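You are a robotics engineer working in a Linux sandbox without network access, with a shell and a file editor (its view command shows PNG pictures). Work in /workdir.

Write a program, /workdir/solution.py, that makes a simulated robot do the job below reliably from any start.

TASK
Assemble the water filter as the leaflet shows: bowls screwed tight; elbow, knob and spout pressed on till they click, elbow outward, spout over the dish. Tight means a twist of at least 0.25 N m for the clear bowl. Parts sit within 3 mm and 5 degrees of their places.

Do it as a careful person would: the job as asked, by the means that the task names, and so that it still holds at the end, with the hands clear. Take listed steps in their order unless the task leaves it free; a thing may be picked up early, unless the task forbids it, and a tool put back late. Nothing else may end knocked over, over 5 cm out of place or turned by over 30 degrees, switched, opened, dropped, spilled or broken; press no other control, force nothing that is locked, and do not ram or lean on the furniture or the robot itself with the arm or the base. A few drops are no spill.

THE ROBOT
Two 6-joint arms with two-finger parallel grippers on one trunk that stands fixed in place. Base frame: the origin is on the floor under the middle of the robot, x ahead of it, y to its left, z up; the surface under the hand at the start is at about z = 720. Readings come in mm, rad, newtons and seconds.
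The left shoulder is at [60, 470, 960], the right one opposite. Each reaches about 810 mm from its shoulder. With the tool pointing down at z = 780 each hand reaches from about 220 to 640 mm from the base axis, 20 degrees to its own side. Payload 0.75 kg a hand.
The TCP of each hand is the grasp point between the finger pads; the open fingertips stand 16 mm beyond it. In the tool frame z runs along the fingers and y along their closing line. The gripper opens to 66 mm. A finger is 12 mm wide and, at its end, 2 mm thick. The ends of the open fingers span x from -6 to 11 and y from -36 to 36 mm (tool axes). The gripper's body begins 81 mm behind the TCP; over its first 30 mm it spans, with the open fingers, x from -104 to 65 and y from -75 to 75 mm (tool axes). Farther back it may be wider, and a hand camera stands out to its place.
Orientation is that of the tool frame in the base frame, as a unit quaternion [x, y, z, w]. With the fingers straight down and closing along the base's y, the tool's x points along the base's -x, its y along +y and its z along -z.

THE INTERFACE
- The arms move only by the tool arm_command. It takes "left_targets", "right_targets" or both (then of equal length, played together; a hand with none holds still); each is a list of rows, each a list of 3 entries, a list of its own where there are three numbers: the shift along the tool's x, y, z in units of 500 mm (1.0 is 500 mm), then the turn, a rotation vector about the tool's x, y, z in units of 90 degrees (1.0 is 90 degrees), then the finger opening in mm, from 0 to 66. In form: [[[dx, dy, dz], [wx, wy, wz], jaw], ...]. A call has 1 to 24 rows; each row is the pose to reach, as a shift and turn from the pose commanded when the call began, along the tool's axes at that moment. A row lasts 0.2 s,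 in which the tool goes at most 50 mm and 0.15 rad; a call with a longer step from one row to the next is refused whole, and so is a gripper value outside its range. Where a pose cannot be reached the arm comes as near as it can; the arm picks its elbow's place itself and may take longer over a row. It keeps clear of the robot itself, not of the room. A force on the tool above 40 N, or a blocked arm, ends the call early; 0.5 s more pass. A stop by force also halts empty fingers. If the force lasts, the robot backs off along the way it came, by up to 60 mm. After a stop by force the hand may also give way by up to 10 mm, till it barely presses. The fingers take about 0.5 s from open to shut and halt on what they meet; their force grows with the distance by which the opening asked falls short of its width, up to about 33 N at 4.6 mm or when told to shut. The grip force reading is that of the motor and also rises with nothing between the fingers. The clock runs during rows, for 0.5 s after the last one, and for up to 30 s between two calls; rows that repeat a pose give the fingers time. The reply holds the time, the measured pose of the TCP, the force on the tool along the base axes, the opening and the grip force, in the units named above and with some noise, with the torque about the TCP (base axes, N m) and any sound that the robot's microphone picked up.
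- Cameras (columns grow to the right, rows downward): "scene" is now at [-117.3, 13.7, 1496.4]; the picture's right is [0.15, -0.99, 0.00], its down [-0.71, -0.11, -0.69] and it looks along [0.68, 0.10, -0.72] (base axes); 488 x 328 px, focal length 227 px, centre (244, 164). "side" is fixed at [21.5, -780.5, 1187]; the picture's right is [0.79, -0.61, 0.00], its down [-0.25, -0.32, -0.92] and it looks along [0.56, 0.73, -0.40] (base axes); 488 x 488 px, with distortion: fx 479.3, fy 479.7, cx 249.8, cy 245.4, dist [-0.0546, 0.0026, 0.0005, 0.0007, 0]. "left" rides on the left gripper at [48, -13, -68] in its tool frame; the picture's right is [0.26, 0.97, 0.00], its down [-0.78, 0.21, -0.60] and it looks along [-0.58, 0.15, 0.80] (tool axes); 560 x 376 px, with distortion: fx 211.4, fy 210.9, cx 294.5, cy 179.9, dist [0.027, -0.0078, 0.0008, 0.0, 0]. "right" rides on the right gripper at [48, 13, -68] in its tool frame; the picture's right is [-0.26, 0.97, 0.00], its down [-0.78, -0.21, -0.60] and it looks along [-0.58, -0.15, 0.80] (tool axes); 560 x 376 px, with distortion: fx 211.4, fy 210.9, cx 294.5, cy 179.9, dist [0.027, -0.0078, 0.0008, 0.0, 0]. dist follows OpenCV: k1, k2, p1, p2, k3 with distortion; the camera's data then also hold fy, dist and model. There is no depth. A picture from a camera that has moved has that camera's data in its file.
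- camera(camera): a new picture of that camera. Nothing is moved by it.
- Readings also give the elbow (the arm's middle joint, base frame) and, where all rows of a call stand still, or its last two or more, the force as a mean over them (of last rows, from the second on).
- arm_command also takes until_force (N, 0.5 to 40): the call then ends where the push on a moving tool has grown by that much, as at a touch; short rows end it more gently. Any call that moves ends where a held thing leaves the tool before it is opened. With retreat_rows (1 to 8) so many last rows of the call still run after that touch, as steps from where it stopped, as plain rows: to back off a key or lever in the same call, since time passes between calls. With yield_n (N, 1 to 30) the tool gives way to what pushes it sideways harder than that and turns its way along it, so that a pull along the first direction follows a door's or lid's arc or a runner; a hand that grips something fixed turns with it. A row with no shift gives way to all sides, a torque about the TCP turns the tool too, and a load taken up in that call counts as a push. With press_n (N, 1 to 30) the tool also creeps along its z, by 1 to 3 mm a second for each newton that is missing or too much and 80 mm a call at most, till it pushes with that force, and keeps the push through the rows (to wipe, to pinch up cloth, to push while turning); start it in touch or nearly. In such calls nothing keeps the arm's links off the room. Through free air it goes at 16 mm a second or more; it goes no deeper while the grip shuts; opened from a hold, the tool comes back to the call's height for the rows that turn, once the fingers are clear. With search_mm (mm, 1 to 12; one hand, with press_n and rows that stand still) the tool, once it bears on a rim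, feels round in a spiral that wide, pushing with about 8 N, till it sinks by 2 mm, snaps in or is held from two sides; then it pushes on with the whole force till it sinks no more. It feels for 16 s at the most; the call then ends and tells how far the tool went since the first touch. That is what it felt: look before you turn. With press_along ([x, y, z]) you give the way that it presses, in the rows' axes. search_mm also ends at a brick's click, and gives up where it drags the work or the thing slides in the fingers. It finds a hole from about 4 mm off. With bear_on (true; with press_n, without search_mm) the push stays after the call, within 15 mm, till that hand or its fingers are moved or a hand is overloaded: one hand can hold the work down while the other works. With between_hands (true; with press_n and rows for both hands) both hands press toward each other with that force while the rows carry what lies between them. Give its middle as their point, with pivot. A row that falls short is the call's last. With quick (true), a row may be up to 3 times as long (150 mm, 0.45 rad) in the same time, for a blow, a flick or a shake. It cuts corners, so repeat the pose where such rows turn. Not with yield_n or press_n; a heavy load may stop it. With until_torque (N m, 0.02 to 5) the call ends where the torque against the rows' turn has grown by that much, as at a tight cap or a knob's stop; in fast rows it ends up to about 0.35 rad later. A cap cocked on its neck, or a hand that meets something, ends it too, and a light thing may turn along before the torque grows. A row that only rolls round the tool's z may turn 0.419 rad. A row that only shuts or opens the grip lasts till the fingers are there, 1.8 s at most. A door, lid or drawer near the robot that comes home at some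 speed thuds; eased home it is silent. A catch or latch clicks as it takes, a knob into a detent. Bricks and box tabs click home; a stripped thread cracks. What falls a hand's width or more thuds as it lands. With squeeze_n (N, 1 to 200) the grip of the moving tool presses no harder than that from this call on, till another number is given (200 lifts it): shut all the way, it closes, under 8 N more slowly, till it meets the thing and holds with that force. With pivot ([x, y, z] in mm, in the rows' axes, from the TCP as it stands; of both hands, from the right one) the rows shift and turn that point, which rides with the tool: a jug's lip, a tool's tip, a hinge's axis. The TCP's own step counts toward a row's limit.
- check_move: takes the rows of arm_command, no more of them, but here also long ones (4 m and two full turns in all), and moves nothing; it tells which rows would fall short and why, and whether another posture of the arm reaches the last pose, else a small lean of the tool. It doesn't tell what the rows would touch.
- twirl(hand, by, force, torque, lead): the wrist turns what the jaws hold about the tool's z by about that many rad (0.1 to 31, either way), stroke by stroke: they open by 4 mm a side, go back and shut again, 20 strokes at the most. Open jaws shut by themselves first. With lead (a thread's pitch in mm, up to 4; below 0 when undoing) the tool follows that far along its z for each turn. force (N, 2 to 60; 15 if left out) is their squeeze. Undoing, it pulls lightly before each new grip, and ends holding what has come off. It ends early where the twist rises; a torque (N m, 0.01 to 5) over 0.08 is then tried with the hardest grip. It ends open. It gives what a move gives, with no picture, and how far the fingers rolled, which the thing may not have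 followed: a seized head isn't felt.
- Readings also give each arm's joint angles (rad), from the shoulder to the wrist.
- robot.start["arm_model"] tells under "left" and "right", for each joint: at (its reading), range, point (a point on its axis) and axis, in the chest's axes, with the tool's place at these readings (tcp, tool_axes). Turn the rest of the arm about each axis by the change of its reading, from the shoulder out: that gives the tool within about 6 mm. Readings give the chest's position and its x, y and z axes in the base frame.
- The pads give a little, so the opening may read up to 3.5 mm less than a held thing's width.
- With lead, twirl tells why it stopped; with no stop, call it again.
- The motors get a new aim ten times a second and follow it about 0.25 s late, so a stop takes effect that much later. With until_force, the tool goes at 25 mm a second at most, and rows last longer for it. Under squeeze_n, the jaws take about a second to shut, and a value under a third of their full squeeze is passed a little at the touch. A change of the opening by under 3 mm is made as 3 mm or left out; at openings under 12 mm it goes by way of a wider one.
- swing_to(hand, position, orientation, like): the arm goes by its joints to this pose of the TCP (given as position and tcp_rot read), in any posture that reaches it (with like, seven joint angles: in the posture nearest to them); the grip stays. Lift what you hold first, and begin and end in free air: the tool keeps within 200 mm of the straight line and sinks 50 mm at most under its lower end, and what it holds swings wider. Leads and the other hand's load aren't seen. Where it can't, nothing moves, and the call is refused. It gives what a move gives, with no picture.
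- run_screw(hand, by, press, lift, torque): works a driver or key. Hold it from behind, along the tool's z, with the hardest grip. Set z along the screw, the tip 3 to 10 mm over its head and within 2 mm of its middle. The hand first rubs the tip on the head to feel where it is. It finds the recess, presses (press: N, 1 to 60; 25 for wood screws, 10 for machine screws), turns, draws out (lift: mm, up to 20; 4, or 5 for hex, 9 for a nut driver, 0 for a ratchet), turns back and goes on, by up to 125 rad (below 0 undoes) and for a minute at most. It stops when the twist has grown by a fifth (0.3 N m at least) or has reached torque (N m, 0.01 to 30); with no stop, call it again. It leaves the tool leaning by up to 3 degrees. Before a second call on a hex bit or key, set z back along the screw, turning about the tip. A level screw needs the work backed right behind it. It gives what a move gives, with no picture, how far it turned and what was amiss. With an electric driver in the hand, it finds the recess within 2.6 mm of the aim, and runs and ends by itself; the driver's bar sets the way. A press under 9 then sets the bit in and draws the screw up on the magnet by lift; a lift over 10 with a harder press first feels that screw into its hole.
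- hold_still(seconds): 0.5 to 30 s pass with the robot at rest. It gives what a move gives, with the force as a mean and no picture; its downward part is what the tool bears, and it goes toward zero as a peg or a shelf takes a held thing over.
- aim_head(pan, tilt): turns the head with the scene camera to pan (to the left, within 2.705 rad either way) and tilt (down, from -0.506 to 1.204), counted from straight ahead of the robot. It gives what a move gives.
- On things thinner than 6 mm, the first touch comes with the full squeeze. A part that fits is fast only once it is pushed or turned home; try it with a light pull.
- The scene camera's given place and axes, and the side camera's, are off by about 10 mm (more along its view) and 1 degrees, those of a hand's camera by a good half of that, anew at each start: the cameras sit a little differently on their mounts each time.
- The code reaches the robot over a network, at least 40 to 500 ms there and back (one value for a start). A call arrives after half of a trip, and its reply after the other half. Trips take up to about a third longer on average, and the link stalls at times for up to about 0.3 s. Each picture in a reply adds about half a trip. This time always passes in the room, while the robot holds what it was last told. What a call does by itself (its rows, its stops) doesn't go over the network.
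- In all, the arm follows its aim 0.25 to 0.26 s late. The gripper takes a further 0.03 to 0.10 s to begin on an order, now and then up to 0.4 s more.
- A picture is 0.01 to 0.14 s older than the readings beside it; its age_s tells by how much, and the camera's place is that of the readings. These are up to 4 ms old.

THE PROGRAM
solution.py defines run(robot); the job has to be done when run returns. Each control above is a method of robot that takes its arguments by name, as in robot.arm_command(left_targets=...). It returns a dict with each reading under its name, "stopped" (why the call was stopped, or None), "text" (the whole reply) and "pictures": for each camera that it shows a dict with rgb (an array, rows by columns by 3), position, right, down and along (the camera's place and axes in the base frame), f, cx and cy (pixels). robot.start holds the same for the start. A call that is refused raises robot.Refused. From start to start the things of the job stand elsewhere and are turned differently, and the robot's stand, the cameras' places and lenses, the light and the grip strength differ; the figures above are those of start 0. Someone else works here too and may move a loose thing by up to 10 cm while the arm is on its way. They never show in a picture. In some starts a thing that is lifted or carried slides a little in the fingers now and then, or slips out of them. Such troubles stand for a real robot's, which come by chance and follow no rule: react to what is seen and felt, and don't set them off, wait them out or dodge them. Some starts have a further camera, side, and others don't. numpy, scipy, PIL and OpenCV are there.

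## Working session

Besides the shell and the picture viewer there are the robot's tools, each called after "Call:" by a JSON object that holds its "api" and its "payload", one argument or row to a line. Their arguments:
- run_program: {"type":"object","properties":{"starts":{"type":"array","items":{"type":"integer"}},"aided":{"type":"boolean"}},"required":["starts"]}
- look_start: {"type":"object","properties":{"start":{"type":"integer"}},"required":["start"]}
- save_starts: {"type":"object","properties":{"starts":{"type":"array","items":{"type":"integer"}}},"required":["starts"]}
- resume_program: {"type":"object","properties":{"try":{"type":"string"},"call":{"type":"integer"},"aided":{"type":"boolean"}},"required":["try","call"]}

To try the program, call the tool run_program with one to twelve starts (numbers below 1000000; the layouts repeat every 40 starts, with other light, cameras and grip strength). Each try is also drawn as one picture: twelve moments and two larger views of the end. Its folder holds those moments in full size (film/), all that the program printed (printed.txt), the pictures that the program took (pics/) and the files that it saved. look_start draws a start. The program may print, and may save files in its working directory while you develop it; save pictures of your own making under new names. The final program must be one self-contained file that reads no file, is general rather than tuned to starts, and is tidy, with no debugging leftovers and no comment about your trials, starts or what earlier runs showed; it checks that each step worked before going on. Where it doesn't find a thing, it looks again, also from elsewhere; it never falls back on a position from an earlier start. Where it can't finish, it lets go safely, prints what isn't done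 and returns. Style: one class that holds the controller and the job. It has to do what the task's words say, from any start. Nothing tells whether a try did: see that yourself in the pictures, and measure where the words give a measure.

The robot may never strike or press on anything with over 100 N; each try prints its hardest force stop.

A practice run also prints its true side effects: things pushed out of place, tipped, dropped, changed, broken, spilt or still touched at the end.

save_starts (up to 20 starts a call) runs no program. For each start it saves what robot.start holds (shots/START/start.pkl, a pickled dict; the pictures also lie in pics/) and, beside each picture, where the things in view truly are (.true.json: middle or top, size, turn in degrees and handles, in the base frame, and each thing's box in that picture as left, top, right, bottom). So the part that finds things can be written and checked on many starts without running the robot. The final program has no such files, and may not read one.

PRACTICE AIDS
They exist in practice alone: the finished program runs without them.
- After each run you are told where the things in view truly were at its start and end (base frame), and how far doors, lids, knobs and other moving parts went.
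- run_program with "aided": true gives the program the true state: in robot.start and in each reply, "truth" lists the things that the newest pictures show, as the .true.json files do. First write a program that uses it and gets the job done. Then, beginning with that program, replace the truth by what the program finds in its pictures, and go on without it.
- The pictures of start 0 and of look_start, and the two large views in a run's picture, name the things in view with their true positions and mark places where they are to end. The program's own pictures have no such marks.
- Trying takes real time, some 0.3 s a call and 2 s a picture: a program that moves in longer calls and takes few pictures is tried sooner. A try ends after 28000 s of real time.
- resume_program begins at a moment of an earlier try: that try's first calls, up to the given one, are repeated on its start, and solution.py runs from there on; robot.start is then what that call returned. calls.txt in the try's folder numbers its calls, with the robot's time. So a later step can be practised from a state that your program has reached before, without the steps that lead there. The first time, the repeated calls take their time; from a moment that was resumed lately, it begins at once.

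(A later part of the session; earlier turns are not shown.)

```bash
cd /workdir && wc -l dev/src/*.py && cat dev/src/a_geo.py dev/src/c_models.py
```

```text
  156 dev/src/a_geo.py
  310 dev/src/b_vis.py
  211 dev/src/c_models.py
  298 dev/src/d_robot.py
   98 dev/src/e_find.py
  197 dev/src/f_plan.py
  252 dev/src/g_handle.py
 1522 total
"""Assembles the water filter with two soft arms and the cameras on their hands.

Lengths are in mm and angles in rad. A pose is a 4 x 4 matrix in the robot's base frame.
"""
from functools import lru_cache
from types import SimpleNamespace as NS

import cv2
import numpy as np
from scipy.sparse.csgraph import dijkstra
from scipy.spatial.transform import Rotation

cv2.setNumThreads(1)
X, Y, Z = np.eye(3)
TABLE = 720.0


# ---------------------------------------------------------------- geometry

def dot(a, b):
    return np.einsum('...i,...i', a, b)


def norm(v):
    return np.sqrt(dot(v, v))


def unit(v):
    v = np.asarray(v, float)
    return v / np.maximum(norm(v), 1e-9)[..., None]


def cross(a, b):
    return a[..., [1, 2, 0]] * b[..., [2, 0, 1]] - a[..., [2, 0, 1]] * b[..., [1, 2, 0]]


def shift(p):
    """The pose, or the poses, that shift by p."""
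    p = np.asarray(p, float)
    T = np.tile(np.eye(4), p.shape[:-1] + (1, 1))
    T[..., :3, 3] = p
    return T


def spin(axis, angle):
    """The pose, or the poses, that turn about axis 0, 1 or 2."""
    T = np.tile(np.eye(4), np.shape(angle) + (1, 1))
    i, j = (axis + 1) % 3, (axis + 2) % 3
    T[..., i, i] = T[..., j, j] = np.cos(angle)
    T[..., j, i] = np.sin(angle)
    T[..., i, j] = -T[..., j, i]
    return T


def frame(origin, z, x):
    """The pose with this origin and z axis whose x axis comes nearest to x."""
    z = unit(z)
    y = unit(cross(z, np.asarray(x, float)))
    T = shift(origin + 0 * y)
    T[..., :3, :3] = np.stack(np.broadcast_arrays(cross(y, z), y, z), -1)
    return T


def inv(T):
    back = shift(-np.einsum('...ji,...j', T[..., :3, :3], T[..., :3, 3]))
    back[..., :3, :3] = np.swapaxes(T[..., :3, :3], -1, -2)
    return back


def carry(T, points):
    """Points of a frame, seen from outside of it."""
    origin = T[..., :3, 3] if np.ndim(points) == 1 else T[..., None, :3, 3]
    return np.asarray(points, float) @ np.swapaxes(T[..., :3, :3], -1, -2) + origin


def twist(x):
    """The pose of a shift and a rotation vector."""
    T = shift(x[..., :3])
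    T[..., :3, :3] = Rotation.from_rotvec(x[..., 3:]).as_matrix()
    return T


def untwist(T):
    return np.concatenate([T[..., :3, 3], Rotation.from_matrix(T[..., :3, :3]).as_rotvec()], -1)


def angle(a, b):
    return np.arccos(np.clip(dot(unit(a), unit(b)), -1, 1))


def belief(mm, degrees, axes=np.eye(4)):
    """The information matrix of a pose that is known this well along and about some axes, given in its frame."""
    spread = np.r_[np.broadcast_to(mm, 3), np.radians(np.broadcast_to(degrees, 3))]
    J = untwist(inv(axes) @ twist(1e-4 * np.eye(6)) @ axes) * 1e4 / spread
    return J @ J.T


def mesh(*ranges):
    """All combinations of the given values, one flat array for each range."""
    return [a.ravel() for a in np.meshgrid(*ranges, indexing='ij')]


# ---------------------------------------------------------------- the arms

SIDES = dict(left=1, right=-1)
LINKS = ((2, (0, 0, 0)), (1, (59.6, 0, 300)), (1, (0, 0, 300)), (2, (0, 0, 0)), (1, (0, 0, 0)), (2, (0, 0, 199.75)))
LOW = np.array([-2.0, -1.7, 0.5, -2.9, 0.25, -2.95])
HIGH = np.array([2.0, 1.2, 2.75, 2.9, 2.12, 2.95])
# How far each joint trails its aim: by itself, for each N m of weight, and the same two against its motion.
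LAG = np.array([[0, 0, 5.5, 0], [6.5, -3.6, 7, 0.8], [0, -3.2, 5.5, 0], [0, 0, 1.5, 0], [-1.5, 0, 1.5, 0], [0, 0, 3, 0]]) * 1e-3
GIVE = np.array([5.7, 5.7, 4.5, 15, 15, 30]) * 1e-3  # How far each joint gives for each N m.
ERROR_SPREAD = np.r_[8, 8, 8, np.radians([1.5, 2, 2, 4, 4, 4]), 0.7, 0.7, 0.7, np.radians([0.3, 0.3, 0.3])]


def links(root, q):
    """The frames at the far end of each link, for joint angles q."""
    T, frames = shift(root), []
    for j, (axis, length) in enumerate(LINKS):
        T = T @ spin(axis, q[..., j]) @ shift(length)
        frames.append(T)
    return frames


def joints_for(root, T):
    """The joint angles that give the tool poses T. Out of reach, the elbow comes out straight."""
    wrist = T[..., :3, 3] - T[..., :3, 2] * LINKS[5][1][2] - root
    (offset, _, upper), lower = LINKS[1][1], LINKS[2][1][2]
    kink, upper = np.arctan2(offset, upper), np.hypot(offset, upper)
    waist = np.arctan2(wrist[..., 1], wrist[..., 0])
    bend = np.arccos(np.clip((dot(wrist, wrist) - upper ** 2 - lower ** 2) / (2 * upper * lower), -1, 1))
    shoulder = angle(wrist, Z) - np.arctan2(lower * np.sin(bend), upper + lower * np.cos(bend)) - kink
    M = spin(1, -shoulder - bend - kink) @ spin(2, -waist) @ T
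    return np.stack([waist, shoulder, bend + kink, np.arctan2(M[..., 1, 2], M[..., 0, 2]),
                     np.arccos(np.clip(M[..., 2, 2], -1, 1)), np.arctan2(M[..., 2, 1], -M[..., 2, 0])], -1)


def leverage(q, point):
    """The torque on each joint for each N that pushes up at a point of the tool."""
    frames = links(np.zeros(3), q)
    pivots = np.array([np.zeros(3)] + [T[:3, 3] for T in frames[:-1]])
    return cross(np.array([T[:3, axis] for T, (axis, _) in zip(frames, LINKS)]), carry(frames[-1], point) - pivots)[:, 2] / 1000


def lag_terms(q, trend):
    """What each joint's lag depends on: the torque of the arm's weight and which way it last went."""
    frames = links(np.zeros(3), q)
    F = [T[..., :3, 3] for T in frames]
    masses = ((0.8, F[1] / 2), (0.7, (F[1] + F[2]) / 2), (0.9, 0.45 * F[5] + 0.55 * F[2]))
    torque = np.stack([sum(dot(frames[j][..., :3, LINKS[j][0]], cross(centre - F[min(j - 1, 2) if j else 0], -9.81e-3 * mass * Z))
                           for mass, centre in masses[max(0, min(j - 1, 2)):]) for j in range(6)], -1)
    return np.stack(np.broadcast_arrays(1.0, torque, trend, trend * np.abs(torque)), -1)


def pointing(place, heading, tilt, roll=0.0):
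    """A tool pose that leans by tilt from straight down toward heading, the camera behind it."""
    return shift(place) @ spin(2, heading) @ spin(1, np.pi - tilt) @ spin(2, roll)


# ---------------------------------------------------------------- the things

NECKS = (133.7, 46.5, -40.7)
DECK, NECK_TOP, TRAY, PEG_TOP = 27.5, 42.7, 9.7, 41.4
INLET, TAP, OUTLET, SEAT = (0.2, 198.8), (-27.9, -113.9), (24.25, -114), (0, -185)
CANDLES, PRESS_FITS = ('sediment', 'carbon', 'ceramic'), ('elbow', 'knob', 'spout')
STEPS = [(name, shift([0, y, height])) for names, height in ((3 * ['ring'], DECK), (CANDLES, DECK), (3 * ['bowl'], DECK + 4))
         for name, y in zip(names, NECKS)]
STEPS += [('elbow', shift([*INLET, DECK]) @ spin(2, np.pi / 2)), ('knob', shift([*TAP, DECK])), ('dish', shift([*SEAT, TRAY])),
          ('grid', shift([*SEAT, TRAY + 19])), ('spout', shift([*OUTLET, DECK]) @ spin(2, np.arctan2(*np.subtract(SEAT, OUTLET)[::-1])))]
PITCH, TIGHT = 3.0, 0.42  # The bowls' thread, and the twist to be read at the wrist, its friction included.
UPRIGHT = np.eye(4)
AROUND = np.radians(np.arange(0, 360, 15))
STAND_OFF, LIFT = 55.0, 40.0
REGRASP = 2.5  # The cost of setting a thing down on its way.
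PAD = np.array([2.5, 0, 9])
LOOKOUTS = ((400, 120, 965, -0.5, 0), (490, 130, 1020, -0.4, 0.2), (540, 310, 1020, 0, 0.25), (550, 470, 965, -0.1, 0.1),
            (420, 500, 965, -0.1, 0), (400, 330, 965, 0.1, 0), (230, 170, 965, -0.4, 0), (250, 330, 965, -0.1, -0.1), (250, 470, 965, 0.1, 0))


def bulk(rounds=(), boxes=()):
    """The room that a thing takes: cylinders (foot, axis, length, radius, bore) and boxes (corners)."""
    rounds = [(np.array(foot, float), unit(axis), *sizes) for foot, axis, *sizes in rounds]
    balls, turn = [], np.linspace(0, 2 * np.pi, 10, endpoint=False)
    for foot, axis, length, radius, _ in rounds:
        if length > 2 * radius or radius < 6:
            heights = np.linspace(min(radius, length / 2), max(length - radius, length / 2), int(length / max(radius, 8)) + 1)
            balls += [np.r_[foot + height * axis, radius] for height in heights]
        if radius >= 6:
            rim = carry(frame(foot, axis, axis[[1, 2, 0]]), radius * np.c_[np.cos(turn), np.sin(turn), 0 * turn])
            balls += list(np.c_[np.r_[rim, rim + length * axis], np.zeros(20)])
    balls += [np.r_[corner, 0] for low, high in boxes for corner in zip(*mesh(*zip(low, high)))]
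    return NS(rounds=rounds, boxes=np.reshape(boxes, (-1, 2, 3)), balls=np.array(balls))


def distance(room, points):
    """How far points, given in a thing's frame, are outside of it."""
    beyond = []
    for foot, axis, length, radius, bore in room.rounds:
        height = (points - foot) @ axis
        out = norm(points - foot - height[..., None] * axis)
        beyond.append(np.stack([np.maximum(out - radius, bore - out) if bore else out - radius, np.maximum(-height, height - length)], -1))
    beyond += [np.maximum(low - points, points - high) for low, high in room.boxes]
    return np.min([norm(np.maximum(b, 0)) + np.minimum(b.max(-1), 0) for b in beyond], 0)


def hand_balls(side, width):
    """Balls that cover the hand at this opening, as x, y, z and radius in the tool's frame."""
    balls = [(x, y * (width / 2 + out), 16 - depth, 0.03 * depth)
             for depth in (0, 6, 13, 22, 33, 46, 62) for y in (1, -1) for x in (8 + 0.25 * depth, -3 - 0.36 * depth)
             for out in (0.1 * depth, 2.3 + min(0.435 * depth, 25))]
    balls += [(20, y * (width / 2 + out), -52, 10) for y in (1, -1) for out in (13, 19)]
    balls += [(x, y, -84, 23) for x in (-14, 8) for y in (-58, -29, 0, 29, 58)]
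    balls += [(44, -10 * side, -75, 25), (-96, 0, -111, 28), (-58, 0, -116, 26), (0, 0, -125, 34), (0, 0, -165, 34), (0, 0, -205, 42)]
    return np.array(balls)


def opening_for(width):
    return min(width + 11.5, 66.0)


def grips(point, width, tilts, headings=(0,), pad=8.0, penalty=0.0):
    """Ways to hold a thing, with a point of it between the pads, pad mm beyond the TCP."""
    heading, tilt = np.radians(mesh(headings, tilts))
    return [(T, width, penalty) for T in pointing(np.array(point, float), heading, tilt) @ shift([-2.5, 0, -pad])]


def circle(radius, height, count=8):
    turn = np.linspace(0, 2 * np.pi, count, endpoint=False)
    return np.c_[radius * np.cos(turn), radius * np.sin(turn), np.full(count, height)]


def block(xs, ys, zs):
    return np.c_[tuple(mesh(xs, ys, zs))]


def kind(form, room, probes, holds, rests, rise, mouth, symmetric=True, drop=0.0):
    """A kind of part. Its origin is where it meets its seat, and z points up from there.

    At the height rise it is clear of the seat, at mouth it begins to enter, and at drop it is let go.
    """
    poses, widths, penalties = map(np.array, zip(*holds))
    return NS(form=form, room=room, probes=probes, holds=poses, widths=widths, penalties=penalties, rests=rests, rise=rise,
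              mouth=mouth, symmetric=symmetric, drop=drop, middle=room.balls[:, :3].mean(0))


def lying(height, droop=0.0, roll=0.0):
    return shift(height * Z) @ spin(1, np.radians(90 + droop)) @ spin(2, np.radians(roll))


def ring_kind():
    form = shape(tubes=[(circle(27, 2, 48)[np.arange(-1, 48)], 2.0, 'red')])
    probes = ('red', 2, circle(27, 2, 24)), ('red', -1, circle(18, 2)), ('red', -1, circle(36, 2))
    holds = grips((0, 27, 2), 4, range(-60, 61, 10), (0, 180), pad=12)
    return kind(form, bulk([((0, 0, 0), Z, 4, 29, 25)]), probes, holds, [UPRIGHT, shift(12 * Z), shift(DECK * Z)], 31, 15, drop=19)


def candle_kind(colour):
    form = shape([((0, 0, 0), Z, 4.5, 20.4, 0, 0.7, 'grey', 'f'), ((0, 0, 4.5), Z, 85.5, 19.8, 0, 0, colour, 's'),
                  ((0, 0, 90), Z, 4.5, 20.4, 6.4, 0.7, 'grey grey black', 'tTf')])
    holds = grips((0, 0, 78), 40, range(-90, 91, 10)) + grips((0, 0, 58), 40, range(-90, 91, 15), penalty=0.3)
    probes = ((colour, 0.7, np.r_[circle(12, 12, 4), circle(12, 36, 4), circle(12, 60, 4)]), ('grey', 0.4, circle(14, 93, 6)),
              ('table', 0.2, circle(32, 0)), (colour, -0.4, circle(34, 12)), ('grey', -0.3, circle(32, 93, 6)))
    return kind(form, bulk([((0, 0, 0), Z, 95, 20.5, 0)]), probes, holds, [UPRIGHT, lying(20.5)], 38, 22)


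def bowl_kind():
    form = shape([((0, 0, 0), Z, 16, 29, 24.6, 0.7, 'blue', 'sftFT'), ((0, 0, 16), Z, 83, 26, 25.99, 5, 'glass', 'st')])
    holds = grips((0, 0, 80), 52, range(-100, 101, 10)) + grips((0, 0, 55), 52, range(-105, 106, 15), penalty=0.3)
    probes = (('blue', 1, circle(27, 8, 12)), ('glass', 0.4, np.r_[circle(14, 54, 4), circle(14, 84, 4)]),
              ('blue', -0.5, np.r_[circle(40, 8), circle(14, 54, 4)]))
    return kind(form, bulk([((0, 0, 0), Z, 16, 29, 0), ((0, 0, 16), Z, 83, 26, 0)]), probes, holds, [UPRIGHT, lying(29.5, 2)], 104, 11, drop=8)


def elbow_kind():
    form = shape([((0, 0, 0), Z, 31, 9.6, 5, 0.7, 'blue', 'sf'), ((0, 0, 24), Z, 10, 9.6, 0, 3, 'blue', 't'),
                  ((0, 0, 24.8), X, 21.2, 6.1, 0, 0, 'blue', 's'), ((21.2, 0, 24.8), X, 5.1, 7.3, 0, 0.7, 'blue', 'sft')], step=1.5)
    holds = grips((0, 0, 23), 19, range(-70, 71, 10), (0, 180))
    for pad in (11, 13):
        holds += grips((8.3, 0, 24.8), 36, range(-120, 121, 15), (83, 90, 97, -83, -90, -97), pad, pad / 3 - 2.5)
        for turn in np.radians((85, 95, -85, -95)):
            end_to_end = grips((0, 0, 0), 34, range(-45, 46, 15), (0, 180), pad, pad / 3 - 2)
            holds += [(shift(17 * Z) @ spin(0, turn) @ T, *rest) for T, *rest in end_to_end]
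    probes = (('blue', 0.6, block((-5, 5), 0, (4, 16, 29))), ('blue', 0.4, block((15, 22), 0, 25)),
              ('blue', -0.9, np.r_[block((-19, 22), 0, 4), block((-19, 36), 0, 25), block((0, 20), 0, 43), [(0, 0, -10)]]))
    return kind(form, bulk([((0, 0, 0), Z, 34, 9.6, 0), ((0, 0, 24.8), X, 26.3, 7.3, 0)]), probes, holds,
                [UPRIGHT, lying(9.6, 2, 85), lying(9.6, 2, -85)], 28, 14, symmetric=False)


def knob_kind():
    form = shape([((0, 0, 0), Z, 21, 14, 0, 1.5, 'green', 'sft')], step=2)
    probes = ('green', 1, circle(8, 18)), ('green', -0.7, circle(24, 18))
    return kind(form, bulk([((0, 0, 0), Z, 21, 14, 0)]), probes, grips((0, 0, 13), 28, range(-70, 71, 10)), [UPRIGHT], 28, 14)


def dish_kind():
    form = shape([((0, 0, 0), Z, 23.6, 28, 24.3, 0.7, 'slate slate black', 'sftT')])
    probes = ('slate', 1, np.r_[circle(22, 24, 12), circle(22, 6), circle(8, 6, 4)]), ('slate', -0.8, circle(37, 24, 12))
    return kind(form, bulk([((0, 0, 0), Z, 24, 28, 0)]), probes, grips((0, 0, 16), 56, range(-60, 61, 10), pad=10), [UPRIGHT], 22, 6)


def grid_kind():
    form = shape([((0, 0, 5), Z, 9, 28, 0, 0.3, 'table chrome', 't')])
    probes = ('grey', 1, np.r_[circle(23, 13, 12), circle(10, 13, 6)]), ('grey', -0.8, circle(35, 13, 12))
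    return kind(form, bulk([((0, 0, 0), Z, 14, 28, 0)]), probes, grips((0, 0, 10), 56, range(-60, 61, 10), pad=12), [UPRIGHT], 22, 5)


def spout_kind():
    x, z = np.array([(0, 30), (0, 130), (9, 143.5), (20, 151), (55, 152), (71, 145.5), (75, 132), (75.5, 112)]).T
    tube = np.c_[x, 0 * x, z]
    form = shape([((0, 0, 0), Z, 31, 9.8, 0, 0.7, 'chrome', 'sft')], tubes=[(tube, 4.1, 'chrome')])
    room = bulk([((0, 0, 0), Z, 31, 10.5, 0)] + [(a, b - a, norm(b - a), 4.5, 0) for a, b in zip(tube, tube[1:])])
    tilts = [sign * tilt for sign in (1, -1) for tilt in (35, 50, 65, 80, 95)]
    holds = [hold for height, width, pad, penalty in ((50, 9, 11.5, 0), (80, 9, 11.5, 0), (80, 9, 13, 1), (112, 9, 12.5, 1), (18, 20, 10.5, 0.5))
             for hold in grips((0, 0, height), width, tilts, range(0, 360, 30), pad, penalty)]
    core = np.r_[block(0, 0, (8, 22, 45, 60, 75, 90, 105, 120)), tube[2:], [(37, 0, 152)]]
    beside = np.r_[block((-12, 12), 0, (45, 75, 105)), block(37, 0, (140, 164)), block((63, 88), 0, 120)]
    probes = ('chrome', 1, core), ('chrome', -0.8, beside)
    rests = [lying(height, droop, roll) for height, droop in ((11, 2.5), (11, -2), (17, 5), (10.5, -9)) for roll in (90, -90)]
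    return kind(form, room, probes, holds, rests, 28, 14, symmetric=False)


def base_kind():
    necks = [((0, y, DECK), Z, NECK_TOP - DECK, 24.5, 21.05) for y in NECKS]
    spigots = [((0, y, DECK), Z, 22.1, 5.9, 0) for y in NECKS]
    pegs = [((*place, DECK), Z, PEG_TOP - DECK, radius, 0) for place, radius in ((INLET, 4.8), (TAP, 3.9), (OUTLET, 6.4))]
    seat = ((*SEAT, TRAY), Z, 6.3, 32, 28.8)
    body, tray = ((-49.9, -141.5, 0), (49.9, 223.5, DECK)), ((-37.8, -223.5, 0), (37.8, -138.5, TRAY))
    form = shape([(*r, 0, 'white white shade', 'T') for r in necks + [seat]] + [(*r, 0, 'shade white', 't') for r in spigots]
                 + [(*r, 0.7, colour, 'st') for r, colour in zip(pegs, ('blue', 'brass', 'shade'))],
                 [(*body, 4.75, 'white'), (*tray, 1, 'white')])
    return NS(form=form, room=bulk(necks + spigots + pegs + [seat], [body, tray]), middle=np.zeros(3))


def fixture(form, room, probes, rest=UPRIGHT):
    return NS(form=form, room=room, probes=probes, rests=[rest], symmetric=False, middle=room.balls[:, :3].mean(0))


def rack_kind():
    plate = (-30.5, -124, 0), (30.5, 124, 4)
    probes = (('wood', 0.7, block((-24, 24), np.linspace(-117, 117, 9), 4)), ('wood', 0.7, block((-24, 0, 24), (-117, 117), 4)),
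              ('wood', -0.8, np.r_[block((-39, 39), (-100, 0, 100), 4), block((-15, 15), (-133, 133), 4)]))
    return fixture(shape(boxes=[(*plate, 0.5, 'wood')]), bulk(boxes=[plate] + [((x - 4, -120, 0), (x + 4, 120, 12)) for x in (-13.5, 13.5)]), probes)


def stand_kind():
    plate, post = ((-29, -90, 0), (29, 90, 7)), ((-14, -78, 0), Z, 114)
    probes = (('wood', 0.6, block((-22, 22), np.linspace(-82, 82, 6), 4)), ('wood', 0.4, block(-14, -78, (36, 60, 84, 102))),
              ('wood', -0.8, np.r_[block((-38, 38), (-60, 0, 60), 4), block((-15, 15), (-99, 99), 4)]))
    room = bulk([(*post, 10, 0), ((8, -5, 0), Z, 21, 6.5, 0), ((8, 54, 0), Z, 21, 4.5, 0)], [plate])
    return fixture(shape([(*post, 9, 0, 1, 'wood', 'st')], [(*plate, 0.5, 'wood')]), room, probes)


def leaflet_kind():
    lines = [(-205 * Y, 205 * Y, -Z, 80, 'grey')] + [(210 * out + 5 * Z, 210 * out + 120 * Z, out, 30, 'grey') for out in (Y, -Y)]
    probes = (('grey', 1, block(0, np.linspace(-200, 200, 11), (13, 40, 101))), ('table', 0.5, block(-9, np.linspace(-200, 200, 11), -4)),
              ('table', 0.5, block(0, (-221, 221), (13, 40))))
    return fixture(shape(lines=lines), bulk(boxes=[((-4, -214, 0), (100, 214, 301))]), probes, spin(1, np.radians(27)))


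KINDS = dict(leaflet=leaflet_kind(), stand=stand_kind(), rack=rack_kind(),
             ring=ring_kind(), sediment=candle_kind('grey'), carbon=candle_kind('black'), ceramic=candle_kind('orange'),
             bowl=bowl_kind(), elbow=elbow_kind(), knob=knob_kind(), dish=dish_kind(), grid=grid_kind(), spout=spout_kind())
BASE = base_kind()
BASE.probes = (('white', 1.0, block((-36, 36), np.linspace(-130, 210, 12), DECK)), ('white', 0.2, block((-20, 20), (-170, -205), TRAY)),
               ('table', 0.4, block((-90, 68), np.linspace(-130, 210, 8), DECK)), ('table', 0.3, block((-30, 0, 30), (-250, 244), DECK)))
ON_STAND = shift([8, -5, 7]) @ spin(2, np.arctan2(-73, -22))
UNSEEN = bulk(boxes=[((-500, -900, 0), (500, 900, 170)), ((150, -300, 0), (500, 300, 275))])
BENCH = bulk(boxes=[((-400, -700, 750), (158, 700, 835))])
```

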